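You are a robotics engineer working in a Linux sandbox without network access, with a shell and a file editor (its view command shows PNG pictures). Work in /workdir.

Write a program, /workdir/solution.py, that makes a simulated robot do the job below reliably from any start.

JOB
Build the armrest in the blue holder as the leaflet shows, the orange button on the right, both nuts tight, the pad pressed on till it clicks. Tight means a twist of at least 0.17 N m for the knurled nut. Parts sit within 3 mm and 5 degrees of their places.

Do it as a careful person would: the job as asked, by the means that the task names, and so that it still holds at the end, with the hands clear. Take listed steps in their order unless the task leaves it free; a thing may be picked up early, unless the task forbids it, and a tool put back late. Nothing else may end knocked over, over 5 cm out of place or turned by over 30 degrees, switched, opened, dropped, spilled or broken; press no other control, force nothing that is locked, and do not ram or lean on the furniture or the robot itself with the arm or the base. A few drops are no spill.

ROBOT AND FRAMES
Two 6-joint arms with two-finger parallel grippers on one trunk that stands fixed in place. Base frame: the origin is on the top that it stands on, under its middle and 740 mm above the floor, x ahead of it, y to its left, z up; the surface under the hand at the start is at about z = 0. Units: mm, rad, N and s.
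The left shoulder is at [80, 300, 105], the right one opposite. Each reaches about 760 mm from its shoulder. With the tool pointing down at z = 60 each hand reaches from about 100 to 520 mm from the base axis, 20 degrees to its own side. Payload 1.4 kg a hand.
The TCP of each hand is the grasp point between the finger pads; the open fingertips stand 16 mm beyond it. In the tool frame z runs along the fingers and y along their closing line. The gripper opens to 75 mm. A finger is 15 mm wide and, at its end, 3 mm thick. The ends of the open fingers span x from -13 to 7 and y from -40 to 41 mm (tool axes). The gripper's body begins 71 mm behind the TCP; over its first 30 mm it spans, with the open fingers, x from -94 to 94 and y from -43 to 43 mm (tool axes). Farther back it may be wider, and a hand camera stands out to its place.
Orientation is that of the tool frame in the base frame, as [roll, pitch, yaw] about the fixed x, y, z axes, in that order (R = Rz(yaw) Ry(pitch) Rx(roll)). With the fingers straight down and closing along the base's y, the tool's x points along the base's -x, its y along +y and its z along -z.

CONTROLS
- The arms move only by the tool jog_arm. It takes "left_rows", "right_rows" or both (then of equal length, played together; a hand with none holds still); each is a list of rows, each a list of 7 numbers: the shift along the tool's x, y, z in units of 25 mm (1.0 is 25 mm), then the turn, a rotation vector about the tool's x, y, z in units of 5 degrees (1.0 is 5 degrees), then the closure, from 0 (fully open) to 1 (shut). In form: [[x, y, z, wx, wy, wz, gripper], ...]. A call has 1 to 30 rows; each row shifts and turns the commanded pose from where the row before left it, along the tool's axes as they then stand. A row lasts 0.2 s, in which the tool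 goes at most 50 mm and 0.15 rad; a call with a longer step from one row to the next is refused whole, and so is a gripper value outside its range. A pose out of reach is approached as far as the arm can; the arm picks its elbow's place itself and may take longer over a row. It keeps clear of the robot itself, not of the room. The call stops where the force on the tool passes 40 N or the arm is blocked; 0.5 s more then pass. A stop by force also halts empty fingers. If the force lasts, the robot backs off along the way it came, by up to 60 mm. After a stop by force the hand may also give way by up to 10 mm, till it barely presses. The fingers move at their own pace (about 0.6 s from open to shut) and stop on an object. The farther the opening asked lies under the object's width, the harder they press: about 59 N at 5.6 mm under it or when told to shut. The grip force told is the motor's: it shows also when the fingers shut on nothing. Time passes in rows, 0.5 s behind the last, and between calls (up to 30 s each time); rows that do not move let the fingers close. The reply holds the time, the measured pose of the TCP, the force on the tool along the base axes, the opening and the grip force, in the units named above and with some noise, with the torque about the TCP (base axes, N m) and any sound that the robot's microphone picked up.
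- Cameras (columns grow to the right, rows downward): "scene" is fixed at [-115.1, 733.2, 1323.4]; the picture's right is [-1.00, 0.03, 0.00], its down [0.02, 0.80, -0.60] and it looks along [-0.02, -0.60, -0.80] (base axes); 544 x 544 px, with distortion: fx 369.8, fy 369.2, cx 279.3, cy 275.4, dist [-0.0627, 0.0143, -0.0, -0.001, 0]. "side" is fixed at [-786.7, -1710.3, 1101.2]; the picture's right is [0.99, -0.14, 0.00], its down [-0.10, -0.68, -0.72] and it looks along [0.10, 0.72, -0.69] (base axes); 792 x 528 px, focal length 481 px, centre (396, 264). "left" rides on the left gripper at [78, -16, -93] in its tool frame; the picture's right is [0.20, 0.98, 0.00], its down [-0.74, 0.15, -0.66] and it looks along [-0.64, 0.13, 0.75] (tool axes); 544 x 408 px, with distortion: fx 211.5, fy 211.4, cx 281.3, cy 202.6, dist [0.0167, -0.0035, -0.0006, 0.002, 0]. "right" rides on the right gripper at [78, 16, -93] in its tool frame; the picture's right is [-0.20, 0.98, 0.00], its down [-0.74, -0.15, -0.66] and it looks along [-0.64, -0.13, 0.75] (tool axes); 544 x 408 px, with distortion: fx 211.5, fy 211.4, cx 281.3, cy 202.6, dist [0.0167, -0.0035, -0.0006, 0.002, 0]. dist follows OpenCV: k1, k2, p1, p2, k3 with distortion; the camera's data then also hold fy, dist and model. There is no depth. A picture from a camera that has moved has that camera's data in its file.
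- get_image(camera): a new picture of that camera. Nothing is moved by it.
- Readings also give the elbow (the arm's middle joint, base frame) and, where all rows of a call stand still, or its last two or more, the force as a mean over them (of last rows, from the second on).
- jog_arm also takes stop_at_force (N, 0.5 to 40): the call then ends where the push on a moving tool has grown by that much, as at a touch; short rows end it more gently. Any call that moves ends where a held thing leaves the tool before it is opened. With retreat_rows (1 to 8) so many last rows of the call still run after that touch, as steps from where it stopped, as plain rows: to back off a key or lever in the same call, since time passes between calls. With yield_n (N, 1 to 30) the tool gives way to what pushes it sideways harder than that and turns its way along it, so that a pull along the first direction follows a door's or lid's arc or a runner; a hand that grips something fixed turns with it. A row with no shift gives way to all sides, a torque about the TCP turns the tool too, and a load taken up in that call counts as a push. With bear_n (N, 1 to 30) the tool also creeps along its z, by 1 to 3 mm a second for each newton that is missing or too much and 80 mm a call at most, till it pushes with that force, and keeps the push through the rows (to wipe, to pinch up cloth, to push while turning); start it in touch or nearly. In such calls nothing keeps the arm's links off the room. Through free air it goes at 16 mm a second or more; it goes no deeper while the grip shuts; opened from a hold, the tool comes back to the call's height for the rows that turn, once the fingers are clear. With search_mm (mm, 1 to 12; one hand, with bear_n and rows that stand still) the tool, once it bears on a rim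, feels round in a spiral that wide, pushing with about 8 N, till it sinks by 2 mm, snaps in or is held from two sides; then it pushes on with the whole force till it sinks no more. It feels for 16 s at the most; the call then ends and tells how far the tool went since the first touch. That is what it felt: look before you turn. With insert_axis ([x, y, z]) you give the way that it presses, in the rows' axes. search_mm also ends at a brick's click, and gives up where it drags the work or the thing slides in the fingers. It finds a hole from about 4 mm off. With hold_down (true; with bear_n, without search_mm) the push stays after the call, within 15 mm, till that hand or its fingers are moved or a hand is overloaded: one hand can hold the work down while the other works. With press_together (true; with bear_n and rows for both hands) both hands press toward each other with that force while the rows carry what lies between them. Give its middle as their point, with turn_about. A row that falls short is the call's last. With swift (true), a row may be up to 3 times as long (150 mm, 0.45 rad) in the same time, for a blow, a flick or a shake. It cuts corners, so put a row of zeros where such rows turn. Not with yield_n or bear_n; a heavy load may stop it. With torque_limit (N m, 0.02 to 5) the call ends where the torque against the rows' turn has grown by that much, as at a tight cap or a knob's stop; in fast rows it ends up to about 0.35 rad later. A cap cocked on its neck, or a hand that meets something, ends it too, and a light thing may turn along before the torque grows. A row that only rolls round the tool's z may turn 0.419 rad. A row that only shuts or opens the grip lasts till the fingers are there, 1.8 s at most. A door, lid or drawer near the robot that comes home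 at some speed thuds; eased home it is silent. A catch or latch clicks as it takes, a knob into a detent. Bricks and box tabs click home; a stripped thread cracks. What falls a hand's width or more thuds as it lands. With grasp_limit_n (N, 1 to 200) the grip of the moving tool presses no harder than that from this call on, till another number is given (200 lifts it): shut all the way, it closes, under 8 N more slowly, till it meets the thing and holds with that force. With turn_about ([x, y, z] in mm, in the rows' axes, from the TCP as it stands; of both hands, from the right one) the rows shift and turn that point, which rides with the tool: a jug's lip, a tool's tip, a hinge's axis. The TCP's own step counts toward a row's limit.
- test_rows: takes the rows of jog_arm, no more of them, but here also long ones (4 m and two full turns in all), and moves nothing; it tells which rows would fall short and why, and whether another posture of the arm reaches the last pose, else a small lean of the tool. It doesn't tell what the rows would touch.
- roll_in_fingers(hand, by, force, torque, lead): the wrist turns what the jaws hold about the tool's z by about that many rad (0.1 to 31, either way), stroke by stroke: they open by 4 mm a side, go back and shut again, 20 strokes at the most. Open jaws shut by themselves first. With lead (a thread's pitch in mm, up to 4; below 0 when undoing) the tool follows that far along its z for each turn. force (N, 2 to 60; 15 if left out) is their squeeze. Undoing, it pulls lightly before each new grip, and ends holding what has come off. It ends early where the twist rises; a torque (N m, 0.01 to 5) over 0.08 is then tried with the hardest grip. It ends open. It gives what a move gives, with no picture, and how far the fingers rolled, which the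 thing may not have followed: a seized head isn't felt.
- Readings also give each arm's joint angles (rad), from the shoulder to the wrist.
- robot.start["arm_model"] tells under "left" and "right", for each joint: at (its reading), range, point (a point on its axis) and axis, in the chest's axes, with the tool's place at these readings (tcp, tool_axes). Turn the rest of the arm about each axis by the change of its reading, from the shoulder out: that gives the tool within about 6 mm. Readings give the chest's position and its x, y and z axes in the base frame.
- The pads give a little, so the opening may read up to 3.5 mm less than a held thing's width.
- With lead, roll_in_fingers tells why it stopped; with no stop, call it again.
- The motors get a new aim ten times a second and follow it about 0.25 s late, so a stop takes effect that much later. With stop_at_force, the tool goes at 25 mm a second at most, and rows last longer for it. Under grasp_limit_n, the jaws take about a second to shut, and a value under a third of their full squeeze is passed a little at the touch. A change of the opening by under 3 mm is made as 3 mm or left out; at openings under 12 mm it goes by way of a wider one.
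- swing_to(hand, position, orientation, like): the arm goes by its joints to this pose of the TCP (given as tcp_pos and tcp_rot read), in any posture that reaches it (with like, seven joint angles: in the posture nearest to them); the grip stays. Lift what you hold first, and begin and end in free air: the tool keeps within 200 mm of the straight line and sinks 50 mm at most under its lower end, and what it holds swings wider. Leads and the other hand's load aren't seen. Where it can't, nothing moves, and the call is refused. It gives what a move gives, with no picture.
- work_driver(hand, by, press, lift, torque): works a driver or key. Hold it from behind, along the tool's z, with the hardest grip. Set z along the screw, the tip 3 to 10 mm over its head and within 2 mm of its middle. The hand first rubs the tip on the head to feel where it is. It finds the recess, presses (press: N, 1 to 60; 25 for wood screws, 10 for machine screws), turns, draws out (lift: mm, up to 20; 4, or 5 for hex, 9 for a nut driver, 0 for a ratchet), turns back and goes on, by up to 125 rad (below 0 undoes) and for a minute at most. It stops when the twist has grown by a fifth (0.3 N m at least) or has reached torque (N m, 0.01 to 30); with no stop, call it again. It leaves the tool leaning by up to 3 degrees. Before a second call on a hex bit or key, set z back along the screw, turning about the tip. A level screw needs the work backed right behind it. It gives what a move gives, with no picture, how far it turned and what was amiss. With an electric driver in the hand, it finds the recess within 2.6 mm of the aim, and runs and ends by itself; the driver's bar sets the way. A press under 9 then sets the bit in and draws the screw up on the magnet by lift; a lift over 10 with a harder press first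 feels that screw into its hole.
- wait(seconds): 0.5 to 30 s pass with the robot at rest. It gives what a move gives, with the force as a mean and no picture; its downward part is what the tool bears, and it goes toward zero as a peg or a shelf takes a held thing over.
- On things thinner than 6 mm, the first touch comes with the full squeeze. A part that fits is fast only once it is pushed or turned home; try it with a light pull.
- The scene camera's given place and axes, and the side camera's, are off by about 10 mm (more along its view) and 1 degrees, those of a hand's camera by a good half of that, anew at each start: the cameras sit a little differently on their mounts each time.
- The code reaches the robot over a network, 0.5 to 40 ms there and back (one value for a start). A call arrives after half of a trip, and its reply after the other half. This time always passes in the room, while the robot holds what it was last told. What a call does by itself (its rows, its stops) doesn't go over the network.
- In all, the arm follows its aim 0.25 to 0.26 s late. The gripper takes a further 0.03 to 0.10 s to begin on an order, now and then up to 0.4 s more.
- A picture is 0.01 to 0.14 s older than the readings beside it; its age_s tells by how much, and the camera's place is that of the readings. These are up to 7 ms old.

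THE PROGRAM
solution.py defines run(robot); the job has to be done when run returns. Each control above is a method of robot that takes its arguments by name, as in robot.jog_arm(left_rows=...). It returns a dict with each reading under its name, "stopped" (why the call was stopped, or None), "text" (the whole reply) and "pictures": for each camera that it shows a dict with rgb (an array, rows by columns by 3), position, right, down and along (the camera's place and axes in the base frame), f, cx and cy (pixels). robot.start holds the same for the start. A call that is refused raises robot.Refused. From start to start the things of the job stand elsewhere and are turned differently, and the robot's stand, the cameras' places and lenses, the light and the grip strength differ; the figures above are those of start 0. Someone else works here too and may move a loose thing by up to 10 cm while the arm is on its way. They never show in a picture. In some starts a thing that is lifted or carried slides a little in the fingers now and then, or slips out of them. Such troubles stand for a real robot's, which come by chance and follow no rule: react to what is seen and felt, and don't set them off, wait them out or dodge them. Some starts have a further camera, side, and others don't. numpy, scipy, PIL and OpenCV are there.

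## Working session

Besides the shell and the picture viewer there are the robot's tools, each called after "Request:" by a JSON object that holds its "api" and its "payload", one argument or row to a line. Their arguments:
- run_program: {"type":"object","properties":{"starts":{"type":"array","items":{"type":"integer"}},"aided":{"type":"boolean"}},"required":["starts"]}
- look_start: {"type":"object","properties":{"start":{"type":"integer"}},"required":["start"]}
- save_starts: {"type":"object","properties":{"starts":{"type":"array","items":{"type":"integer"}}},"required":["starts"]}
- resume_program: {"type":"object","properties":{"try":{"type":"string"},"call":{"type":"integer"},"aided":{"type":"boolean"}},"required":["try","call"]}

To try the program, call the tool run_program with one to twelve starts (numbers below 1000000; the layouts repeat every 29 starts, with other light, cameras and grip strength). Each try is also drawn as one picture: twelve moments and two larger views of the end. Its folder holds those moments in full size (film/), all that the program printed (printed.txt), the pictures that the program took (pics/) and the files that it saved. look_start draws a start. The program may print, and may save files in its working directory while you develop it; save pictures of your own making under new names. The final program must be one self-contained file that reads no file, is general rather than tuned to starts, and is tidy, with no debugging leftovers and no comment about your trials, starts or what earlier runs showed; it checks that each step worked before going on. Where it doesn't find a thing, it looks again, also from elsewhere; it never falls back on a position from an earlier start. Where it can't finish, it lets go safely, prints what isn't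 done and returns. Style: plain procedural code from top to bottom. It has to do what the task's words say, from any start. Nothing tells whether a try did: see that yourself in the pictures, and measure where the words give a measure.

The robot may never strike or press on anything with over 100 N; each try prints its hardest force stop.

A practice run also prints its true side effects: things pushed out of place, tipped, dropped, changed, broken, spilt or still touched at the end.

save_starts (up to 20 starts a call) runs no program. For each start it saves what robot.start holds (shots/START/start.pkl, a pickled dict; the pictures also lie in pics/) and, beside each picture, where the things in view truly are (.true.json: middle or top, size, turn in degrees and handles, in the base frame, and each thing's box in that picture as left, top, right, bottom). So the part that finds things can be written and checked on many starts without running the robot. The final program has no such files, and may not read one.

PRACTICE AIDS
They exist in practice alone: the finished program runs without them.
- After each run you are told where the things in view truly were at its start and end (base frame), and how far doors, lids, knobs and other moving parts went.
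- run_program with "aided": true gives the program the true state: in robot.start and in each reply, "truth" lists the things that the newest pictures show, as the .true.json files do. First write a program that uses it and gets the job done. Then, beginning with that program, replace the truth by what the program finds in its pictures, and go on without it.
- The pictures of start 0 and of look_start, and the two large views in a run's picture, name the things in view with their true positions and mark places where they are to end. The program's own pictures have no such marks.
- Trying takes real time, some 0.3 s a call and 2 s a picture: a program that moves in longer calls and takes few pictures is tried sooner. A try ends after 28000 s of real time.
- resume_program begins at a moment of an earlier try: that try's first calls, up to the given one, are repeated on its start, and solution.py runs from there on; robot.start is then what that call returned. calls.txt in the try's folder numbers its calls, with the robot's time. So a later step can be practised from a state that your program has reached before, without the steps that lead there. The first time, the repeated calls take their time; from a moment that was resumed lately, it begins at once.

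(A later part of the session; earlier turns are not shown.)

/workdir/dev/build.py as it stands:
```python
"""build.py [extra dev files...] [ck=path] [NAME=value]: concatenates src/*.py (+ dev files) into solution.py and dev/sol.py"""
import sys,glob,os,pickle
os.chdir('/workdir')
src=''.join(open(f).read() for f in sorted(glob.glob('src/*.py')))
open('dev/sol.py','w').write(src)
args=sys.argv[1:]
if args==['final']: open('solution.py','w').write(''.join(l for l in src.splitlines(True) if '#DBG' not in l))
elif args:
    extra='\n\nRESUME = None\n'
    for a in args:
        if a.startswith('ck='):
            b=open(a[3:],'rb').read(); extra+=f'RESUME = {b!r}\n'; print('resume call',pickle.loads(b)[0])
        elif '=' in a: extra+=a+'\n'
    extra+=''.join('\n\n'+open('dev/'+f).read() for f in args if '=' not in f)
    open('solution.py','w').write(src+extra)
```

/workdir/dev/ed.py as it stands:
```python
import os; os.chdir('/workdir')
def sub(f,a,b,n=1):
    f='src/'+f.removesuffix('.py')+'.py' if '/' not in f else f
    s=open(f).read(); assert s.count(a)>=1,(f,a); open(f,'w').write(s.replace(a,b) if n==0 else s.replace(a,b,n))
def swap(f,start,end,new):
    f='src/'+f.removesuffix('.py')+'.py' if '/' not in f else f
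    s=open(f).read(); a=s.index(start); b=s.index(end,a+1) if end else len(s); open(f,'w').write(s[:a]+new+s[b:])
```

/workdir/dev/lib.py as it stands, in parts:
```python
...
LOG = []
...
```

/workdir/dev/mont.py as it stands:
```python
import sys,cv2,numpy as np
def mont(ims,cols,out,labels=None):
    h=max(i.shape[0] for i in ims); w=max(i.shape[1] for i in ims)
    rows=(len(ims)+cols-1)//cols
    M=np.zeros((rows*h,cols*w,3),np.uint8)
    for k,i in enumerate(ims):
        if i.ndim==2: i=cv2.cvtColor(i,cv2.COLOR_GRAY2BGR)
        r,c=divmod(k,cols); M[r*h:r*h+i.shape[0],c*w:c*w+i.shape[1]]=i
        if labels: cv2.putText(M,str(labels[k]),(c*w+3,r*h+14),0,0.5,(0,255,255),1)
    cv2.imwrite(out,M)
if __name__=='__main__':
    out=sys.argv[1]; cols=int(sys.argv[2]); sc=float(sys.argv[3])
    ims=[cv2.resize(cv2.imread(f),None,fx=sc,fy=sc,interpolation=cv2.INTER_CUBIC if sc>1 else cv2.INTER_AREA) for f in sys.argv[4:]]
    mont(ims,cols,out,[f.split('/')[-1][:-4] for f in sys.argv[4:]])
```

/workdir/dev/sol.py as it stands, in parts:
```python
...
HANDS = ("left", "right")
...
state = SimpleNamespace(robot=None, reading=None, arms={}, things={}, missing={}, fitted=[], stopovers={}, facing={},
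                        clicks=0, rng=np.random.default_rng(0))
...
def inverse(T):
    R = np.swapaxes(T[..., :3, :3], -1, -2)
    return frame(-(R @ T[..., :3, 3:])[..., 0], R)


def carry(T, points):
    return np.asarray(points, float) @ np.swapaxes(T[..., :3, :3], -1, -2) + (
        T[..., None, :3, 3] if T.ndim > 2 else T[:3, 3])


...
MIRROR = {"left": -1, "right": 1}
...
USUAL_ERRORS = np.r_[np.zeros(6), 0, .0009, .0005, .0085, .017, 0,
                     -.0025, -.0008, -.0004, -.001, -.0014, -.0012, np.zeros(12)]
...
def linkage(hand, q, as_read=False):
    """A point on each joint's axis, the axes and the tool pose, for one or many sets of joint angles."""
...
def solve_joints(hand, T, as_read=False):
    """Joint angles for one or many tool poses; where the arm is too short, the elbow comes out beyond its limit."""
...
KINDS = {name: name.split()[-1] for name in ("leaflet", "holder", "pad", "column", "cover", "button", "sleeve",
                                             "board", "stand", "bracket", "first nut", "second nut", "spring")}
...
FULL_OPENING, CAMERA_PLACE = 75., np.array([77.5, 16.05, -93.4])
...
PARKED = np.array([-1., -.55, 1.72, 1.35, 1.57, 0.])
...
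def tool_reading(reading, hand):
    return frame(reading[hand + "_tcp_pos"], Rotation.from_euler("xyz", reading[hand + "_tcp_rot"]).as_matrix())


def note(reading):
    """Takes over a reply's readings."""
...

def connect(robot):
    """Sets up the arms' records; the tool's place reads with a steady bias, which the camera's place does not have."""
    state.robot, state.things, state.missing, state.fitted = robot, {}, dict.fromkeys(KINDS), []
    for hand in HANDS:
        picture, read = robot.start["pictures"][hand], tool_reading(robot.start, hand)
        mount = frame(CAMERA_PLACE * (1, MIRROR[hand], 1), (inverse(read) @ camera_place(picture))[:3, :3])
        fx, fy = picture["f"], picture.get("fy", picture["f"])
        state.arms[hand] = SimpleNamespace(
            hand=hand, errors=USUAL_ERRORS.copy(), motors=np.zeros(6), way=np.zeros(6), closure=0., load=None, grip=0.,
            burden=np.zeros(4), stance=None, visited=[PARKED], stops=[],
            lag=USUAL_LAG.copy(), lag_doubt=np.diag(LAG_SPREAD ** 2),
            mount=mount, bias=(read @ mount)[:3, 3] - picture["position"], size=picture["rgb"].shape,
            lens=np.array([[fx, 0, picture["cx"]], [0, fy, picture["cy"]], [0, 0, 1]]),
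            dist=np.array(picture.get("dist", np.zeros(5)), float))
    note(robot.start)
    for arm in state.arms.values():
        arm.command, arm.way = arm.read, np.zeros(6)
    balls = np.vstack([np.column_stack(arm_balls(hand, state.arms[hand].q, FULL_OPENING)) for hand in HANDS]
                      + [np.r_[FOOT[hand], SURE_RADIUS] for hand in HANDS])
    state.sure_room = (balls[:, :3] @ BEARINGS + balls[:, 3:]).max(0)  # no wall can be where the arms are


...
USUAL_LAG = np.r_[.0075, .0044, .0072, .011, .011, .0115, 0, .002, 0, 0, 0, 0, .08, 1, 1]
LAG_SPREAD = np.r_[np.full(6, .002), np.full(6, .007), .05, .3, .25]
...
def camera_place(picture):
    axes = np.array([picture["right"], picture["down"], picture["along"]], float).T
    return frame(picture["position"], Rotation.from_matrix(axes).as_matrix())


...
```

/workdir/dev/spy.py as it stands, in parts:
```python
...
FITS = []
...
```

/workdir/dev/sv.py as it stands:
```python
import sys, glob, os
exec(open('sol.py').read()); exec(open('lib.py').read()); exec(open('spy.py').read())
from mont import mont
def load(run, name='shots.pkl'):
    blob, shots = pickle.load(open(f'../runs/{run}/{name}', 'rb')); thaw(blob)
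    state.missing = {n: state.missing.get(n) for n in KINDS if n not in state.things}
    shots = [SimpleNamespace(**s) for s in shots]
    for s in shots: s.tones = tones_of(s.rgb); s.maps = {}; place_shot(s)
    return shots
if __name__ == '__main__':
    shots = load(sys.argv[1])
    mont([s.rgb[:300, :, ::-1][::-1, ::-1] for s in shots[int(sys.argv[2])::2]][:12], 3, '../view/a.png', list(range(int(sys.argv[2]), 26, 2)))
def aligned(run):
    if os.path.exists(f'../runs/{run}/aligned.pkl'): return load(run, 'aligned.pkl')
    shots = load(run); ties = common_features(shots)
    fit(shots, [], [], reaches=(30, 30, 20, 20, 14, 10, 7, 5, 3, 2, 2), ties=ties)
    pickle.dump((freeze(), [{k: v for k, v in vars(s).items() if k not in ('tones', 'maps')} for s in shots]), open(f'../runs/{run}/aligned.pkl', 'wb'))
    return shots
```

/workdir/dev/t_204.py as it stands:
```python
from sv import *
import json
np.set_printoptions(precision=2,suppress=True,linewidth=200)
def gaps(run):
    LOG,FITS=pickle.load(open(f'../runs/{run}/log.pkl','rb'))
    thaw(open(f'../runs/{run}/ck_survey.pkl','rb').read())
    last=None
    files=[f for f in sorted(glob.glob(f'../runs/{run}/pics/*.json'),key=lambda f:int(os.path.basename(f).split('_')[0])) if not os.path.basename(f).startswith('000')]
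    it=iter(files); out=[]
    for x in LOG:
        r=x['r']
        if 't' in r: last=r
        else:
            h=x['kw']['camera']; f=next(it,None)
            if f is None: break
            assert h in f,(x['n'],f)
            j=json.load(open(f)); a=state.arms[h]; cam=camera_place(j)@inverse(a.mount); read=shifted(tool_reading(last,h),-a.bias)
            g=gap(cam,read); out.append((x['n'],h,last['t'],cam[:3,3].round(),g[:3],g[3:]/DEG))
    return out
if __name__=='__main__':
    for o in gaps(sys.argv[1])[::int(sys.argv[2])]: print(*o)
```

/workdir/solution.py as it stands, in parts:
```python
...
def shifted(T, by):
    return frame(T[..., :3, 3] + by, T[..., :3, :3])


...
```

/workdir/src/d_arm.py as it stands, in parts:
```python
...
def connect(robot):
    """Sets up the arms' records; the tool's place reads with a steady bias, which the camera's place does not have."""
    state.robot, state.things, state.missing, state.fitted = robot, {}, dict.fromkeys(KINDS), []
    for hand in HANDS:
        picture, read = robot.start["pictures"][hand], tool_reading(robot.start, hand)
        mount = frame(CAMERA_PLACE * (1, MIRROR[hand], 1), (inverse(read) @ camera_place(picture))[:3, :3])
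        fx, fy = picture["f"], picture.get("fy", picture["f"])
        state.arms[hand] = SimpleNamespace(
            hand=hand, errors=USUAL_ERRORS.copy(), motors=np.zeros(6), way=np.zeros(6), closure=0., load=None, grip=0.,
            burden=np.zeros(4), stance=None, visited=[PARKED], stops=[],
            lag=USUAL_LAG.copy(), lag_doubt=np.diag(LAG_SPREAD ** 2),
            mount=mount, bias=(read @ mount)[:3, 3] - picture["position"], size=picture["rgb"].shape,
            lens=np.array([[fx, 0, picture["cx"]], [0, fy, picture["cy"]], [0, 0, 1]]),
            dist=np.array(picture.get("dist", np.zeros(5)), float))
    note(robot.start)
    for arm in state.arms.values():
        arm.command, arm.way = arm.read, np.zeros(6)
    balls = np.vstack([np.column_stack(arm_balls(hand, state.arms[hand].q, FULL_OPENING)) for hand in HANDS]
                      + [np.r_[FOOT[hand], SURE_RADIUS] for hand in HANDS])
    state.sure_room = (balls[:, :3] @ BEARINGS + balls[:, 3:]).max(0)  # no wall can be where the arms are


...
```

```bash
cd /workdir/dev; export OPENBLAS_NUM_THREADS=1; cat > t_bias.py <<'E'
from sv import *
import json
np.set_printoptions(precision=2,suppress=True,linewidth=200)
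for run in sorted(glob.glob('../runs/04[5-9]_*')+glob.glob('../runs/05*')):
    try: LOG,FITS=pickle.load(open(f'{run}/log.pkl','rb'))
    except Exception: continue
    if LOG[0]['n']!=1: continue
    files=[f for f in sorted(glob.glob(f'{run}/pics/*.json'),key=lambda f:int(os.path.basename(f).split('_')[0])) if not os.path.basename(f).startswith('000')]
    it=iter(files); D={h:[] for h in HANDS}; last=None
    for x in LOG:
        r=x['r']
        if 't' in r: last=r
        else:
            h=x['kw']['camera']; f=next(it,None)
            if f is None or h not in f: break
            D[h].append((tool_reading(last,h),np.array(json.load(open(f))['position'])))
    txt=os.path.basename(run)
    for h in HANDS:
        if len(D[h])<10: continue
        A=np.vstack([np.c_[T[:3,:3],-np.eye(3)] for T,p in D[h]]); y=np.concatenate([p-T[:3,3] for T,p in D[h]])
        x=np.linalg.lstsq(A,y,rcond=None)[0]
        txt+=f'  {h[0]} m{x[:3]-CAMERA_PLACE*(1,MIRROR[h],1)} b{x[3:]} res {np.std(A@x-y):.2f}'
    print(txt)
E
python t_bias.py
```

```text
045_start160  l m[-0.02  0.   -0.03] b[-0.    0.52  0.48] res 0.16  r m[-0.08  0.03 -0.07] b[ 1.07 -0.19 -0.36] res 0.17
045_start163  l m[-0.03  0.02  0.21] b[-0.16  0.61  0.49] res 0.17  r m[0.06 0.05 0.15] b[ 1.42  0.17 -0.79] res 0.20
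045_start164  l m[-0.03 -0.01  0.03] b[-0.62 -0.17  0.69] res 0.16  r m[-0.03 -0.01  0.01] b[-0.22  1.58 -0.69] res 0.15
045_start165  l m[-0.04 -0.01 -0.01] b[-0.16 -0.64  0.75] res 0.18  r m[-0.    0.04 -0.04] b[-1.53  0.55 -0.67] res 0.19
045_start166  l m[-0.04 -0.03 -0.03] b[-0.26 -0.33  0.5 ] res 0.15  r m[-0.02  0.01 -0.02] b[-0.86  0.63 -0.44] res 0.16
045_start167  l m[-0.02 -0.03  0.  ] b[-0.53 -0.13  0.58] res 0.17  r m[-0.02 -0.   -0.05] b[-0.18  1.24 -0.54] res 0.18
045_start168  l m[-0.02 -0.07 -0.02] b[-0.24 -0.52  0.66] res 0.17  r m[-0.03 -0.01  0.  ] b[-1.32  0.63 -0.6 ] res 0.19
045_start169  l m[-0.01 -0.01  0.01] b[ 0.18 -0.46  0.56] res 0.20  r m[-0.03 -0.02 -0.  ] b[-1.17 -0.39 -0.5 ] res 0.18
048_start123  l m[-0.02 -0.02  0.03] b[0.53 0.05 0.56] res 0.18  r m[-0.07  0.01 -0.03] b[-0.01 -1.28 -0.5 ] res 0.17
048_start150  l m[-0.03 -0.02 -0.03] b[ 0.01 -0.52  0.57] res 0.18  r m[-0.   -0.   -0.01] b[-1.17  0.07 -0.53] res 0.17
048_start163  l m[-0.02  0.02 -0.01] b[-0.14  0.61  0.69] res 0.19  r m[ 0.    0.04 -0.04] b[ 1.48  0.22 -0.61] res 0.18
048_start170  l m[ 0.01  0.01 -0.02] b[0.42 0.1  0.49] res 0.17  r m[-0.03 -0.09 -0.42] b[-0.22 -1.38 -0.39] res 0.69
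048_start171  l m[-0.01 -0.04  0.06] b[-0.43  0.35  0.59] res 0.17  r m[-0.06  0.03 -0.04] b[ 1.03  1.06 -0.59] res 0.17
048_start172  l m[-0.03  0.01 -0.06] b[0.52 0.42 0.74] res 0.18  r m[ 0.02  0.02 -0.  ] b[ 0.75 -1.43 -0.71] res 0.22
048_start173  l m[-0.06 -0.09 -0.01] b[-0.18 -0.43  0.49] res 0.18  r m[ 0.08  0.02 -0.04] b[-1.03  0.45 -0.56] res 0.48
048_start174  l m[-0.04  0.01  0.01] b[-0.49 -0.15  0.63] res 0.17  r m[-0.01  0.02 -0.  ] b[-0.29  1.31 -0.58] res 0.17
049_start120  l m[-0.02 -0.   -0.03] b[-0.59 -0.03  0.61] res 0.20  r m[-0.01  0.06  0.02] b[-0.06  1.37 -0.65] res 0.20
049_start129  l m[-0.06 -0.04 -0.1 ] b[-0.37  0.31  0.58] res 0.16  r m[-0.03  0.   -0.04] b[ 0.93  0.7  -0.46] res 0.16
049_start150  l m[-0.06 -0.01 -0.05] b[ 0.02 -0.47  0.58] res 0.17  r m[-0.04  0.03 -0.04] b[-1.26 -0.01 -0.48] res 0.18
049_start167  l m[-0.05 -0.01 -0.07] b[-0.51 -0.11  0.63] res 0.18  r m[-0.06  0.03 -0.04] b[-0.16  1.29 -0.49] res 0.17
049_start170  l m[-0.03  0.01 -0.05] b[0.46 0.07 0.56] res 0.18  r m[-0.03  0.02 -0.03] b[-0.01 -1.16 -0.46] res 0.16
049_start172  l m[-0.02 -0.07  0.03] b[0.54 0.32 0.68] res 0.17  r m[-0.03  0.02 -0.02] b[ 0.77 -1.38 -0.66] res 0.17
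049_start175  l m[-0.02 -0.02  0.  ] b[ 0.21 -0.55  0.66] res 0.19  r m[-1.46 -0.26  1.7 ] b[-1.41 -0.51 -0.63] res 0.19
049_start176  l m[-0.04 -0.04 -0.02] b[0.32 0.1  0.43] res 0.19  r m[ 0.    0.04 -0.01] b[ 0.05 -0.99 -0.44] res 0.20
055_start192  l m[0.02 0.   0.38] b[-0.49 -0.28  0.36] res 0.18  r m[ 0.04 -0.05  0.03] b[-0.45  1.5  -0.72] res 0.15
055_start194  l m[-0.01  0.02  0.16] b[ 0.51 -0.26  0.58] res 0.20  r m[-0.02  0.01 -0.03] b[-1.03 -1.3  -0.72] res 0.18
055_start198  l m[ 0.05 -0.01  0.03] b[ 0.37 -0.37  0.54] res 0.16  r m[-0.03 -0.02 -0.19] b[-0.96 -1.   -0.35] res 0.18
056_start192  l m[-0.03  0.01 -0.06] b[-0.58 -0.18  0.78] res 0.16  r m[-0.02  0.03  0.01] b[-0.39  1.51 -0.7 ] res 0.16
056_start194  l m[ 0.   -0.02 -0.01] b[ 0.53 -0.31  0.74] res 0.17  r m[-0.01  0.05 -0.04] b[-0.98 -1.29 -0.67] res 0.21
056_start195  l m[-0.03 -0.02  0.09] b[ 0.52 -0.24  0.53] res 0.19  r m[-0.02  0.    0.17] b[-0.72 -1.24 -0.77] res 0.18
056_start197  l m[ 0.04 -0.04  0.05] b[ 0.47 -0.3   0.61] res 0.17  r m[-0.01  0.04  0.06] b[-0.82 -1.25 -0.71] res 0.18
056_start198  l m[-0.04 -0.05 -0.04] b[ 0.4  -0.33  0.64] res 0.16  r m[-0.03  0.    0.  ] b[-0.85 -0.94 -0.56] res 0.17
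056_start201  l m[-0.05 -0.   -0.  ] b[-0.38 -0.2   0.46] res 0.17  r m[-0.02  0.02 -0.04] b[-0.38  0.99 -0.44] res 0.17
056_start202  l m[-0.07 -0.03 -0.02] b[-0.52 -0.08  0.56] res 0.19  r m[ 0.01  0.05 -0.03] b[-0.01  1.24 -0.53] res 0.17
058_start204  l m[-2.49  0.49  2.89] b[ 0.15 -0.38  0.46] res 0.19  r m[-0.02  0.05  0.12] b[-1.01 -0.24 -0.59] res 0.18
058_start205  l m[-0.01 -0.03 -0.01] b[ 0.3  -0.19  0.46] res 0.20  r m[-0.01  0.01  0.03] b[-0.6  -0.77 -0.44] res 0.18
```

Request:
{"api": "save_starts", "payload": {
  "starts": [204,175,205]
}}

```text
shots/204: start.pkl, pics/000_scene.true.json, pics/000_right.true.json, pics/000_left.true.json, pics/000_side.true.json
shots/175: start.pkl, pics/000_scene.true.json, pics/000_right.true.json, pics/000_left.true.json, pics/000_side.true.json
shots/205: start.pkl, pics/000_scene.true.json, pics/000_right.true.json, pics/000_left.true.json, pics/000_side.true.json
```

```bash
cd /workdir/dev; export OPENBLAS_NUM_THREADS=1; sed -n 1,38p ../src/e_see.py; sed -n 60,169p ../src/a_geo.py; for r in 048_start170 048_start173; do python t_204.py $r 1 | grep right | awk '{print}' | cut -c1-100 | sed -n '1~6p'; done
```

```text
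# ---------------------------------------------------------------- pictures

OPPONENT = np.array([[.33, .34, .33], [.8, -.8, 0], [.4, .4, -.8]], np.float32)
FREE_ROWS, NEAR = 275, 125.


def camera_place(picture):
    axes = np.array([picture["right"], picture["down"], picture["along"]], float).T
    return frame(picture["position"], Rotation.from_matrix(axes).as_matrix())


def stance_of(hand):
    """A record of how the arm stands; its drift is what the pictures add to the joint readings."""
    arm = state.arms[hand]
    moved = abs(arm.stance.motors - arm.motors).max() if arm.stance else np.inf
    if moved > .0015 or abs(arm.stance.opening - arm.opening) > 1:
        arm.stance = SimpleNamespace(hand=hand, motors=arm.motors, way=arm.way, opening=arm.opening, burden=arm.burden,
                                     drift=arm.stance.drift if moved < .35 else np.zeros(6))
    return arm.stance


def place_shot(shot):
    """Works out where the tools and the camera were when the picture was taken."""
    for stance in shot.stances.values():
        stance.q = true_angles(stance.hand, stance.motors, stance.way, stance.burden)
        stance.pose = nudged(linkage(stance.hand, stance.q)[2], stance.drift)
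    arm = state.arms[shot.hand]
    shot.pose = shot.stances[shot.hand].pose @ nudged(arm.mount, arm.errors[MOUNT])
    return shot


def tones_of(rgb):
    """Brightness and two colour contrasts, with the grain smoothed."""
    return cv2.GaussianBlur(rgb.astype(np.float32) @ OPPONENT.T, (0, 0), .6)



def shifted(T, by):
    return frame(T[..., :3, 3] + by, T[..., :3, :3])


def nudged(T, d):
    """T shifted by d[:3] and turned by d[3:] about its own origin, both along the base axes."""
    return frame(T[:3, 3] + d[:3], Rotation.from_rotvec(d[3:]).as_matrix() @ T[:3, :3])


def gap(A, B):
    """The nudge that takes pose A to pose B."""
    return np.r_[B[:3, 3] - A[:3, 3], Rotation.from_matrix(B[:3, :3] @ A[:3, :3].T).as_rotvec()]


def unit(v):
    return v / np.maximum(np.linalg.norm(v, axis=-1, keepdims=True), 1e-9)


def norm(v):
    return np.linalg.norm(v, axis=-1)


def heading(T):
    return np.arctan2(T[1, 0], T[0, 0])


def pointing(yaw, lean, roll=0.):
    """Tool axes: fingers down, leaned towards the direction yaw, then rolled about themselves."""
    return turn(2, yaw) @ turn(1, np.pi - np.asarray(lean)) @ turn(2, roll)


# ---------------------------------------------------------------- arm kinematics

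MIRROR = {"left": -1, "right": 1}
FOOT = {"left": np.array([60., 300., 105.]), "right": np.array([60., -300., 105.])}
UPPER_ARM, FOREARM, WRIST, TOOL = 264., np.array([-60., 0., 245.]), 74., np.array([44., 0., 166.35])
LOWEST = np.array([-2.4, -1.3, .5, -1.5, .3, -2.0])
HIGHEST = np.array([2.4, 2.0, 2.85, 1.5, 2.84, 2.0])
LINK_MASS = (0., 1.47, .98, .47, .4, .7)

# What the readings leave out: joint offsets, sag under load, gear slack, and the seats of the camera and the arm.
OFFSET, SAG, SLACK, MOUNT, SEAT = (slice(i, i + 6) for i in range(0, 30, 6))
USUAL_ERRORS = np.r_[np.zeros(6), 0, .0009, .0005, .0085, .017, 0,
                     -.0025, -.0008, -.0004, -.001, -.0014, -.0012, np.zeros(12)]
ERROR_SPREAD = np.r_[np.full(6, .04), 1e-5, .001, .002, .004, .005, 1e-5, np.full(6, .0006),
                     7, 5, 7, .007, .007, .007, 8, 5, 5, .015, .015, 1e-5]


def foot_of(hand, as_read):
    """Where the arm is mounted, as the robot's readings take it or as the cameras have found it."""
    return frame(FOOT[hand]) if as_read else nudged(frame(FOOT[hand]), state.arms[hand].errors[SEAT])


def linkage(hand, q, as_read=False):
    """A point on each joint's axis, the axes and the tool pose, for one or many sets of joint angles."""
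    s, q, foot = MIRROR[hand], np.asarray(q, float), foot_of(hand, as_read)
    R = foot[:3, :3] @ turn(2, s * q[..., 0])
    swing_axis, pitch_axis, shoulder = s * R[..., 2], R[..., 1], foot[:3, 3] + 20 * R[..., 0]
    R = R @ turn(1, q[..., 1])
    elbow = shoulder + UPPER_ARM * R[..., 2]
    R = R @ turn(1, q[..., 2])
    wrist = elbow + R @ FOREARM
    R = R @ turn(1, q[..., 3])
    centre, swivel_axis = wrist + WRIST * R[..., 2], s * R[..., 0]
    R = R @ turn(0, s * (q[..., 4] - np.pi / 2)) @ turn(2, s * q[..., 5])
    points = np.stack([foot[:3, 3] + 0 * shoulder, shoulder, elbow, wrist, centre, centre], -2)
    axes = np.stack([swing_axis, pitch_axis, pitch_axis, pitch_axis, swivel_axis, s * R[..., 2]], -2)
    return points, axes, frame(centre + R @ TOOL, R)


def solve_joints(hand, T, as_read=False):
    """Joint angles for one or many tool poses; where the arm is too short, the elbow comes out beyond its limit."""
    T = inverse(foot_of(hand, as_read)) @ T
    s, R = MIRROR[hand], T[..., :3, :3]
    w = T[..., :3, 3] - R @ TOOL
    swing = np.arctan2(w[..., 1], w[..., 0])
    M = turn(2, -swing) @ R
    pitch = (np.arctan2(M[..., 0, 2], M[..., 2, 2]) + 1) % (2 * np.pi) - 1
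    r, z = norm(w[..., :2]) - 20 - WRIST * np.sin(pitch), w[..., 2] - WRIST * np.cos(pitch)
    length = norm(FOREARM)
    cosine = (r * r + z * z - UPPER_ARM ** 2 - length ** 2) / (2 * UPPER_ARM * length)
    bend = np.arccos(np.clip(cosine, -1, 1))
    shoulder = np.arctan2(r, z) - np.arctan2(length * np.sin(bend), UPPER_ARM + length * np.cos(bend))
    elbow = bend - np.arctan2(FOREARM[0], FOREARM[2])
    return np.stack([s * swing, shoulder, elbow, pitch - shoulder - elbow,
                     np.pi / 2 - s * np.arcsin(np.clip(M[..., 1, 2], -1, 1)),
                     s * np.arctan2(M[..., 1, 0], M[..., 1, 1])], -1)


def jacobian(hand, q, point):
    """How a point on the tool shifts and turns with each joint (6 x 6)."""
    points, axes, _ = linkage(hand, q)
    return np.c_[np.cross(axes, point - points), axes].T


def load_torque(hand, q, burden):
    """The torque (N m) on each joint from a burden: a mass (kg) times its place [x, y, z, 1] in the tool frame."""
    points, axes, T = linkage(hand, q)
    return (np.cross((T @ burden)[..., None, :3] - burden[3] * points, -9.81e-3 * UP) * axes).sum(-1)


def own_weight(hand, q, burden):
    """The torque (N m) that the weight of the arm and of its burden puts on each joint."""
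    points, axes, T = linkage(hand, q)
    middles = (points + np.roll(points, -1, -2)) / 2
    middles[..., 5, :] = points[..., 5, :] + 80 * T[..., :3, 2]
    mass = np.array(LINK_MASS)[:, None]
    beyond = np.flip(np.cumsum(np.flip(mass * middles, -2), -2), -2) - np.cumsum(mass[::-1], 0)[::-1] * points
    return (np.cross(beyond, -9.81e-3 * UP) * axes).sum(-1) + load_torque(hand, q, burden)
33 right 56.4 [ 314. -327.  262.] [ 0.96 -0.76  0.71] [-0.07  0.06  0.08]
45 right 69.8 [ 251. -220.  220.] [-0.27 -0.26  0.29] [ 0.   -0.    0.02]
57 right 88.0 [ -18. -490.  256.] [ 0.36  0.51 -0.46] [-0.07 -0.01 -0.01]
102 right 230.4 [215. -94. 101.] [-0.62 -0.2   0.18] [-0.05 -0.02 -0.05]
130 right 273.1 [304. 142.  49.] [-0.55 -2.31 -0.07] [ 0.08 -0.    0.01]
147 right 293.5 [ 279. -116.  203.] [-1.22 -1.75 -0.04] [ 0.01 -0.01  0.01]
165 right 305.6 [ 278. -116.  109.] [-1.07 -1.91 -0.16] [-0.04 -0.04 -0.02]
226 right 452.9 [ 221. -112.  172.] [-0.76 -1.79 -1.45] [-0.02  0.02 -0.01]
245 right 481.8 [ 222. -322.   55.] [0.54 0.08 0.23] [ 0.06 -0.    0.04]
265 right 529.8 [145. -65.  67.] [-0.25 -2.49 -0.12] [-0.01  0.06 -0.07]
295 right 589.6 [ 273. -230.  192.] [-0.73 -0.63  0.66] [-0.04  0.   -0.03]
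335 right 650.8 [ 244. -225.  176.] [-0.37 -1.25  0.88] [-0.04  0.01  0.01]
354 right 673.1 [ 334. -360.   85.] [-0.81 -0.04  0.37] [-0.02  0.01 -0.08]
366 right 691.1 [ 333. -351.   57.] [-4.43 -2.75 -4.13] [ 0.02  0.84 -0.23]
32 right 53.9 [ 301. -370.  269.] [-0.8   1.2   0.24] [ 0.09 -0.   -0.04]
44 right 72.3 [ 281. -365.  273.] [-1.75 -0.24  0.18] [-0.13  0.16 -0.04]
56 right 86.3 [ 169. -128.  211.] [-0.1   0.6   0.21] [ 0.09 -0.04 -0.2 ]
79 right 175.8 [364.   2.  89.] [-1.41  1.62  0.4 ] [ 0.11  0.1  -0.04]
109 right 231.0 [ 305. -168.   77.] [ 0.21 -0.39 -0.25] [ 0.02 -0.08 -0.18]
127 right 239.7 [ 305. -168.   76.] [ 0.19 -0.12 -0.17] [ 0.08 -0.1  -0.23]
154 right 284.2 [111. 103.  40.] [-0.51  0.95  0.82] [ 0.12  0.02 -0.05]
172 right 305.9 [ 279. -112.  196.] [-0.34  0.66  0.94] [ 0.19 -0.06 -0.06]
221 right 401.0 [290. 144. 139.] [-1.15 -0.05  0.36] [-0.09 -0.01 -0.02]
243 right 439.0 [279. -97. 274.] [-0.63  0.77  0.5 ] [ 0.09  0.08 -0.04]
264 right 451.1 [ 278. -132.  263.] [0.16 0.65 0.82] [ 0.16 -0.08 -0.08]
282 right 504.1 [ 226. -119.   76.] [-1.11 -0.22  0.64] [-0.08 -0.09 -0.06]
303 right 534.0 [ 271. -188.  249.] [0.21 0.51 0.57] [ 0.08 -0.11 -0.06]
333 right 602.1 [ 291. -222.  208.] [-0.86 -0.93 -0.51] [-0.08 -0.03 -0.19]
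349 right 632.6 [ 367. -324.   32.] [-1.35  0.12  1.04] [-0.17  0.2  -0.11]
368 right 665.1 [ 280. -101.  235.] [-0.62  0.74  0.61] [ 0.14  0.02 -0.07]
386 right 677.3 [279. -95. 228.] [-0.13  0.77  0.86] [ 0.15 -0.04 -0.09]
404 right 689.1 [ 282. -101.  233.] [-0.4   0.58  0.52] [ 0.17 -0.02  0.01]
422 right 711.4 [ 279. -100.  259.] [-0.25  0.94  0.86] [ 0.19 -0.03 -0.07]
440 right 722.5 [281. -94. 265.] [-0.31  0.65  0.87] [ 0.08 -0.08 -0.03]
458 right 734.4 [279. -99. 220.] [-0.51  0.79  0.69] [ 0.15 -0.02 -0.1 ]
475 right 769.2 [ 156. -416.   32.] [-0.4   0.45 -0.07] [-0.04 -0.04  0.07]
494 right 804.4 [ 295. -347.   44.] [-0.58  0.39  0.66] [ 0.08  0.03 -0.15]
512 right 831.5 [ 274. -176.  254.] [-0.35  0.2   0.88] [ 0.04 -0.11 -0.05]
650 right 1123.8 [ 342. -247.   46.] [-0.69  0.45  0.41] [ 0.1  -0.03  0.04]
669 right 1152.2 [274. -22. 267.] [-0.39  0.22  0.49] [-0.  -0.1 -0.1]
796 right 1439.3 [ 444. -354.   70.] [-0.58  1.55 -0.03] [ 0.12  0.1  -0.01]
814 right 1486.8 [ 430. -350.   97.] [-0.55 -0.05  0.63] [-0.07  0.02  0.1 ]
830 right 1512.0 [ 347. -376.   83.] [-1.18 -0.51 -0.28] [-0.08  0.09 -0.25]
842 right 1538.7 [ 419. -354.   67.] [-0.47  1.4   0.1 ] [ 0.12 -0.05 -0.04]
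853 right 1617.5 [ 343. -369.   50.] [-0.76  1.32 -0.03] [ 0.08  0.1  -0.08]
872 right 1650.8 [ 342. -367.   62.] [-0.65  1.39  0.36] [ 0.17  0.07 -0.06]
913 right 1758.8 [ 234. -178.  300.] [-0.93  0.17  0.6 ] [ 0.07 -0.12 -0.1 ]
933 right 1771.4 [ 234. -178.  299.] [-0.89  0.31  1.12] [ 0.13 -0.02  0.02]
```

```bash
cd /workdir/dev; export OPENBLAS_NUM_THREADS=1; cat > t_start.py <<'E'
from sv import *
import json
np.set_printoptions(precision=3,suppress=True,linewidth=200)
for s in (204,175,205):
    st=pickle.load(open(f'../shots/{s}/start.pkl','rb'))
    if s==204: print(list(st), {k:v for k,v in st['pictures']['left'].items() if k!='rgb'}); print(st['text'][:1500]); print(st['arm_model']['left'])
    for h in HANDS:
        read=tool_reading(st,h); M=inverse(read)@camera_place(st['pictures'][h]); q=np.delete(st[h+'_joint angles'],2)
        M2=inverse(linkage(h,q,as_read=True)[2])@camera_place(st['pictures'][h])
        print(s,h,M[:3,3]-CAMERA_PLACE*(1,MIRROR[h],1),M2[:3,3]-CAMERA_PLACE*(1,MIRROR[h],1),st['pictures'][h]['f'], np.array(st['arm_model'][h]['tcp'])+st['chest position']-read[:3,3])
for run in ('058_start205',):
    LOG,FITS=pickle.load(open(f'../runs/{run}/log.pkl','rb'))
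    for h in HANDS:
        d=np.array([np.delete(x['r'][h+'_joint angles'],2)-solve_joints(h,tool_reading(x['r'],h),as_read=True) for x in LOG if 't' in x['r']])
        print(h,d.mean(0),d.std(0))
E
python t_start.py
```

```text
['stopped', 'text', 't', 'left_tcp_pos', 'left_tcp_rot', 'left_ft_force', 'left_ft_torque', 'left_width', 'left_gripper_force', 'left_joint angles', 'left_elbow', 'right_tcp_pos', 'right_tcp_rot', 'right_ft_force', 'right_ft_torque', 'right_width', 'right_gripper_force', 'right_joint angles', 'right_elbow', 'chest position', 'chest axes', 'pictures', 'arm_model'] {'position': array([323.3, 279.2, 203.6]), 'right': array([-0.212,  0.977, -0.012]), 'down': array([0.744, 0.17 , 0.646]), 'along': array([ 0.633,  0.129, -0.763]), 'f': 211.5, 'cx': 281.3, 'cy': 202.6, 'fy': 211.4, 'dist': array([ 0.017, -0.004, -0.001,  0.002,  0.   ]), 'model': 'radial', 'age_s': 0.035}
t: 0.0
left_tcp_pos: [397.3, 293.6, 112.6]
left_tcp_rot: [-3.126, -0.011, -3.133]
left_ft_force: [0.1, 0.0, 0.5]
left_ft_torque: [0.0, -0.01, 0.01]
left_width: 75.0
left_gripper_force: 0.0
left_joint angles: [0.009, 0.438, 0.0, 1.34, 1.374, 1.555, 0.017]
left_elbow: [191.9, 299.1, 343.9]
right_tcp_pos: [399.3, -293.0, 121.5]
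right_tcp_rot: [3.126, -0.016, 3.135]
right_ft_force: [0.6, 1.1, 0.6]
right_ft_torque: [0.01, 0.0, -0.02]
right_width: 75.0
right_gripper_force: 0.1
right_joint angles: [0.01, 0.452, 0.0, 1.285, 1.421, 1.555, 0.017]
right_elbow: [194.9, -298.1, 342.2]
chest position: [-0.1, -0.2, 105.2]
chest axes: [[1.0, 0.0, 0.0], [0.0, 1.0, 0.0], [0.0, 0.0, 1.0]]
{'at': [0.0089, 0.43773, 0.0, 1.34111, 1.37375, 1.55561, 0.01815], 'range': [[-2.58309, 3.01942], [-1.53589, 2.05949], [0.0, 0.0], [0.03491, 3.05433], [-1.53589, 1.53589], [0.03491, 3.10669], [-2.05949, 2.05949]], 'point': [[60.0, 300.0, -40.9], [80.0, 299.8, 0.0], [80.0, 299.8, 0.0], [191.9, 298.8, 239.2], [444.0, 296.6, 247.3], [482.7, 296.3, 172.9], [442.8, 296.1, 138.0]], 'axis': [[0.0, 0.0, -1.0], [0.0089, 1.0, 0.0], [0.0, 0.0, 0.0], [0.0089, 1.0, 0.0], [0.0089, 1.0, 0.0], [0.9999, -0.0089, -0.0108], [0.011, 0.0151, 0.9998]], 'slides': [False, False, False, False, False, False, False], 'tcp': [397.4, 293.7, 7.5], 'tool_axes': [[-0.9999, -0.0093, 0.0111], [-0.0095, 0.9998, -0.015], [-0.011, -0.0151, -0.9998]]}
204 left [-2.383  0.882  3.446] [-2.183  0.85   3.372] 211.5 [-0.  -0.1  0.1]
204 right [-0.985  0.321 -0.444] [-1.34   0.52  -0.332] 211.5 [-0.1 -0.1  0.3]
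175 left [0.646 0.265 0.766] [0.481 0.573 0.707] 211.5 [-0.2 -0.1  0.1]
175 right [-2.695 -0.049  0.994] [-2.667  0.655  0.867] 211.5 [ 0.  -0.1  0.1]
205 left [0.585 0.03  0.509] [ 0.464 -0.036  0.26 ] 211.5 [ 0.1  0.1 -0.1]
205 right [-0.428  0.491 -0.156] [-0.327  0.641 -0.871] 211.5 [ 0.1  0.1 -0.2]
left [ 0.  0.  0. -0.  0.  0.] [0.001 0.001 0.001 0.001 0.001 0.001]
right [-0.  0.  0. -0. -0. -0.] [0.001 0.001 0.001 0.001 0.001 0.001]
```

```bash
cd /workdir; export OPENBLAS_NUM_THREADS=1; grep -n "CAMERA_PLACE\|\.mount\|\.bias" src/*.py | cut -c1-170; cat > dev/e.py <<'E'
from ed import *
swap('d_arm','def connect(robot)','    note(robot.start)','''def learn_seat(arm, reading, picture):
    """Works out the steady bias of the tool's place as it is read, and how far along its view the camera sits."""
    usual, terms = CAMERA_PLACE * (1, MIRROR[arm.hand], 1), np.c_[np.eye(3), -np.array(picture["along"])]
    arm.sums += terms.T @ np.c_[terms, carry(tool_reading(reading, arm.hand), usual) - picture["position"]]
    arm.bias, ahead = np.split(np.linalg.solve(arm.sums[:, :4], arm.sums[:, 4]), [3])
    arm.mount[:3, 3] = usual + ahead * arm.mount[:3, 2]


def connect(robot):
    """Sets up the arms' records."""
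    state.robot, state.things, state.missing, state.fitted = robot, {}, dict.fromkeys(KINDS), []
    for hand in HANDS:
        picture = robot.start["pictures"][hand]
        fx, fy = picture["f"], picture.get("fy", picture["f"])
        state.arms[hand] = SimpleNamespace(
            hand=hand, errors=USUAL_ERRORS.copy(), motors=np.zeros(6), way=np.zeros(6), closure=0., load=None, grip=0.,
            burden=np.zeros(4), stance=None, visited=[PARKED], stops=[],
            lag=USUAL_LAG.copy(), lag_doubt=np.diag(LAG_SPREAD ** 2), sums=.04 * np.eye(4, 5),
            mount=inverse(tool_reading(robot.start, hand)) @ camera_place(picture), size=picture["rgb"].shape,
            lens=np.array([[fx, 0, picture["cx"]], [0, fy, picture["cy"]], [0, 0, 1]]),
            dist=np.array(picture.get("dist", np.zeros(5)), float))
        learn_seat(state.arms[hand], robot.start, picture)
''')
sub('d_arm','learn_seat','learn_mount',0)
sub('e_see','''    arm = state.arms[hand]
    arm.motors = solve_joints(hand, camera_place''','''    arm = state.arms[hand]
    if "holder" in state.missing:
        learn_mount(arm, state.reading, picture)
    arm.motors = solve_joints(hand, camera_place''')
E
python dev/e.py; python dev/build.py; cd dev; cat > t_b2.py <<'E'
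from sv import *
import json
np.set_printoptions(precision=2,suppress=True,linewidth=200)
for s,run in ((204,'058_start204'),(205,'058_start205'),(175,'049_start175')):
    st=pickle.load(open(f'../shots/{s}/start.pkl','rb')); connect(SimpleNamespace(start=st))
    LOG,FITS=pickle.load(open(f'../runs/{run}/log.pkl','rb'))
    it=iter([f for f in sorted(glob.glob(f'../runs/{run}/pics/*.json'),key=lambda f:int(os.path.basename(f).split('_')[0])) if not os.path.basename(f).startswith('000')])
    d=lambda a:round(float((a.mount[:3,3]-CAMERA_PLACE*(1,MIRROR[a.hand],1))@a.mount[:3,2]),2)
    out={h:[d(state.arms[h])] for h in HANDS}
    for x in LOG[:58]:
        if 't' in x['r']: last=x['r']
        else:
            a=state.arms[x['kw']['camera']]; learn_mount(a,last,json.load(open(next(it)))); out[a.hand].append(d(a))
    print(s,out,[a.bias for a in state.arms.values()])
E
python t_b2.py
```

```text
src/d_arm.py:5:FULL_OPENING, CAMERA_PLACE = 75., np.array([77.5, 16.05, -93.4])
src/d_arm.py:149:        read = shifted(tool_reading(reading, hand), -arm.bias)
src/d_arm.py:163:        mount = frame(CAMERA_PLACE * (1, MIRROR[hand], 1), (inverse(read) @ camera_place(picture))[:3, :3])
src/d_arm.py:249:                hand=hand, position=list(T[:3, 3] + arm.bias), like=list(np.insert(motors, 2, 0)),
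src/e_see.py:30:    shot.pose = shot.stances[shot.hand].pose @ nudged(arm.mount, arm.errors[MOUNT])
src/e_see.py:43:    arm.motors = solve_joints(hand, camera_place(picture) @ inverse(arm.mount), as_read=True)
src/g_plan.py:6:SIGHT_LINE = np.linspace(CAMERA_PLACE, (0, 0, 12), 15)[5:-2]
src/g_plan.py:41:        eyes = carry(holds, [CAMERA_PLACE * (1, MIRROR[hand], 1)])
src/h_z_look.py:21:        sight = unit(np.c_[draw(-.4, .4, count), draw(-.65, -.3, count), np.ones(count)]) @ arm.mount[:3, :3].T
src/h_z_look.py:23:        q = solve_joints(hand, frame(target - (R @ (arm.mount[:3, 3] + sight)[..., None])[..., 0], R))
src/i_handle.py:235:    return shifted(pose, by * unit(carry(pose, thing.shape.middle) - state.arms[thing.hand].mount[:3, 3]))
204 {'left': [2.08, 3.68, 3.72, 3.64, 3.68, 3.71, 3.82, 3.77, 3.94, 3.93, 3.95, 3.94, 3.93, 3.94], 'right': [0.13, 0.1, 0.14, 0.04, 0.12, 0.19, 0.2, 0.18, 0.17, 0.12, 0.14, 0.13, 0.14, 0.15]} [array([ 0.15, -0.29,  0.41]), array([-1.03, -0.24, -0.54])]
205 {'left': [0.01, 0.26, 0.24, 0.23, 0.21, 0.2, 0.21, -0.08, -0.12, -0.11, -0.06, -0.02, -0.05, -0.05], 'right': [0.05, -0.39, -0.43, -0.28, -0.27, -0.24, -0.26, -0.15, -0.09, -0.12, -0.01, -0.06, 0.08, 0.04]} [array([ 0.25, -0.22,  0.45]), array([-0.62, -0.75, -0.45])]
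175 {'left': [0.1, 0.22, 0.2, -0.11, -0.07, -0.07, -0.05, -0.09, -0.05, -0.01, -0.04, -0.09, -0.08, -0.05], 'right': [1.22, 2.68, 2.31, 2.25, 2.28, 2.5, 2.45, 2.45, 2.43, 2.38, 2.38, 2.39, 2.4, 2.39]} [array([ 0.11, -0.61,  0.68]), array([-1.35, -0.46, -0.7 ])]
```

```bash
cd /workdir; export OPENBLAS_NUM_THREADS=1; cat > dev/e.py <<'E'
from ed import *
sub('d_arm','''    arm.bias, ahead = np.split(np.linalg.solve(arm.sums[:, :4], arm.sums[:, 4]), [3])
''','''    bias, ahead = np.split(np.linalg.solve(arm.sums[:, :4], arm.sums[:, 4]), [3])
    arm.command, arm.bias = shifted(arm.command, arm.bias - bias), bias
''')
sub('d_arm','''        picture = robot.start["pictures"][hand]
''','''        picture, read = robot.start["pictures"][hand], tool_reading(robot.start, hand)
''')
sub('d_arm','mount=inverse(tool_reading(robot.start, hand)) @ camera_place(picture), size','command=read, bias=np.zeros(3), mount=inverse(read) @ camera_place(picture), size')
sub('d_arm','''        arm.command, arm.way = arm.read, np.zeros(6)''','''        arm.way = np.zeros(6)''')
E
python dev/e.py; sed -n 156,192p src/d_arm.py; python dev/build.py; (cd dev; python t_b2.py); python dev/build.py final; python /tmp/chk.py; awk 'length>120' solution.py; cp solution.py final_059.py; cp -r src src_bak_059
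```

```text
def learn_mount(arm, reading, picture):
    """Works out the steady bias of the tool's place as it is read, and how far along its view the camera sits."""
    usual, terms = CAMERA_PLACE * (1, MIRROR[arm.hand], 1), np.c_[np.eye(3), -np.array(picture["along"])]
    arm.sums += terms.T @ np.c_[terms, carry(tool_reading(reading, arm.hand), usual) - picture["position"]]
    bias, ahead = np.split(np.linalg.solve(arm.sums[:, :4], arm.sums[:, 4]), [3])
    arm.command, arm.bias = shifted(arm.command, arm.bias - bias), bias
    arm.mount[:3, 3] = usual + ahead * arm.mount[:3, 2]


def connect(robot):
    """Sets up the arms' records."""
    state.robot, state.things, state.missing, state.fitted = robot, {}, dict.fromkeys(KINDS), []
    for hand in HANDS:
        picture, read = robot.start["pictures"][hand], tool_reading(robot.start, hand)
        fx, fy = picture["f"], picture.get("fy", picture["f"])
        state.arms[hand] = SimpleNamespace(
            hand=hand, errors=USUAL_ERRORS.copy(), motors=np.zeros(6), way=np.zeros(6), closure=0., load=None, grip=0.,
            burden=np.zeros(4), stance=None, visited=[PARKED], stops=[],
            lag=USUAL_LAG.copy(), lag_doubt=np.diag(LAG_SPREAD ** 2), sums=.04 * np.eye(4, 5),
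            command=read, bias=np.zeros(3), mount=inverse(read) @ camera_place(picture), size=picture["rgb"].shape,
            lens=np.array([[fx, 0, picture["cx"]], [0, fy, picture["cy"]], [0, 0, 1]]),
            dist=np.array(picture.get("dist", np.zeros(5)), float))
        learn_mount(state.arms[hand], robot.start, picture)
    note(robot.start)
    for arm in state.arms.values():
        arm.way = np.zeros(6)
    balls = np.vstack([np.column_stack(arm_balls(hand, state.arms[hand].q, FULL_OPENING)) for hand in HANDS]
                      + [np.r_[FOOT[hand], SURE_RADIUS] for hand in HANDS])
    state.sure_room = (balls[:, :3] @ BEARINGS + balls[:, 3:]).max(0)  # no wall can be where the arms are


# ---------------------------------------------------------------- moving

# A soft joint rests away from its command by its friction, a bias, its give under the hand's weight and under the load,
# and the further friction that comes with the torque on it.
204 {'left': [2.08, 3.68, 3.72, 3.64, 3.68, 3.71, 3.82, 3.77, 3.94, 3.93, 3.95, 3.94, 3.93, 3.94], 'right': [0.13, 0.1, 0.14, 0.04, 0.12, 0.19, 0.2, 0.18, 0.17, 0.12, 0.14, 0.13, 0.14, 0.15]} [array([ 0.15, -0.29,  0.41]), array([-1.03, -0.24, -0.54])]
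205 {'left': [0.01, 0.26, 0.24, 0.23, 0.21, 0.2, 0.21, -0.08, -0.12, -0.11, -0.06, -0.02, -0.05, -0.05], 'right': [0.05, -0.39, -0.43, -0.28, -0.27, -0.24, -0.26, -0.15, -0.09, -0.12, -0.01, -0.06, 0.08, 0.04]} [array([ 0.25, -0.22,  0.45]), array([-0.62, -0.75, -0.45])]
175 {'left': [0.1, 0.22, 0.2, -0.11, -0.07, -0.07, -0.05, -0.09, -0.05, -0.01, -0.04, -0.09, -0.08, -0.05], 'right': [1.22, 2.68, 2.31, 2.25, 2.28, 2.5, 2.45, 2.45, 2.43, 2.38, 2.38, 2.39, 2.4, 2.39]} [array([ 0.11, -0.61,  0.68]), array([-1.35, -0.46, -0.7 ])]
UNDEFINED top y
UNDEFINED top x
UNDEFINED top z
UNDEFINED top side
UNDEFINED top across
UNDEFINED top name
UNDEFINED top pair
UNDEFINED top piece
UNDEFINED top back
UNDEFINED top thick
UNDEFINED top i
unused rounded bulge
unused shape side
unused genexpr box
unused fit count
unused fit camera_motion
unused edge_maps direction
unused edge_maps belief
unused comb score
unused grips closing
unused grips leans
unused glide pivot
unused take_post shot
unused let_go others
unused worst_support shot
unused plan_strokes able
unused scene_at due
unused pin_is_covered button
unused pin_is_covered points
never used ['run']
shapes same True True
```

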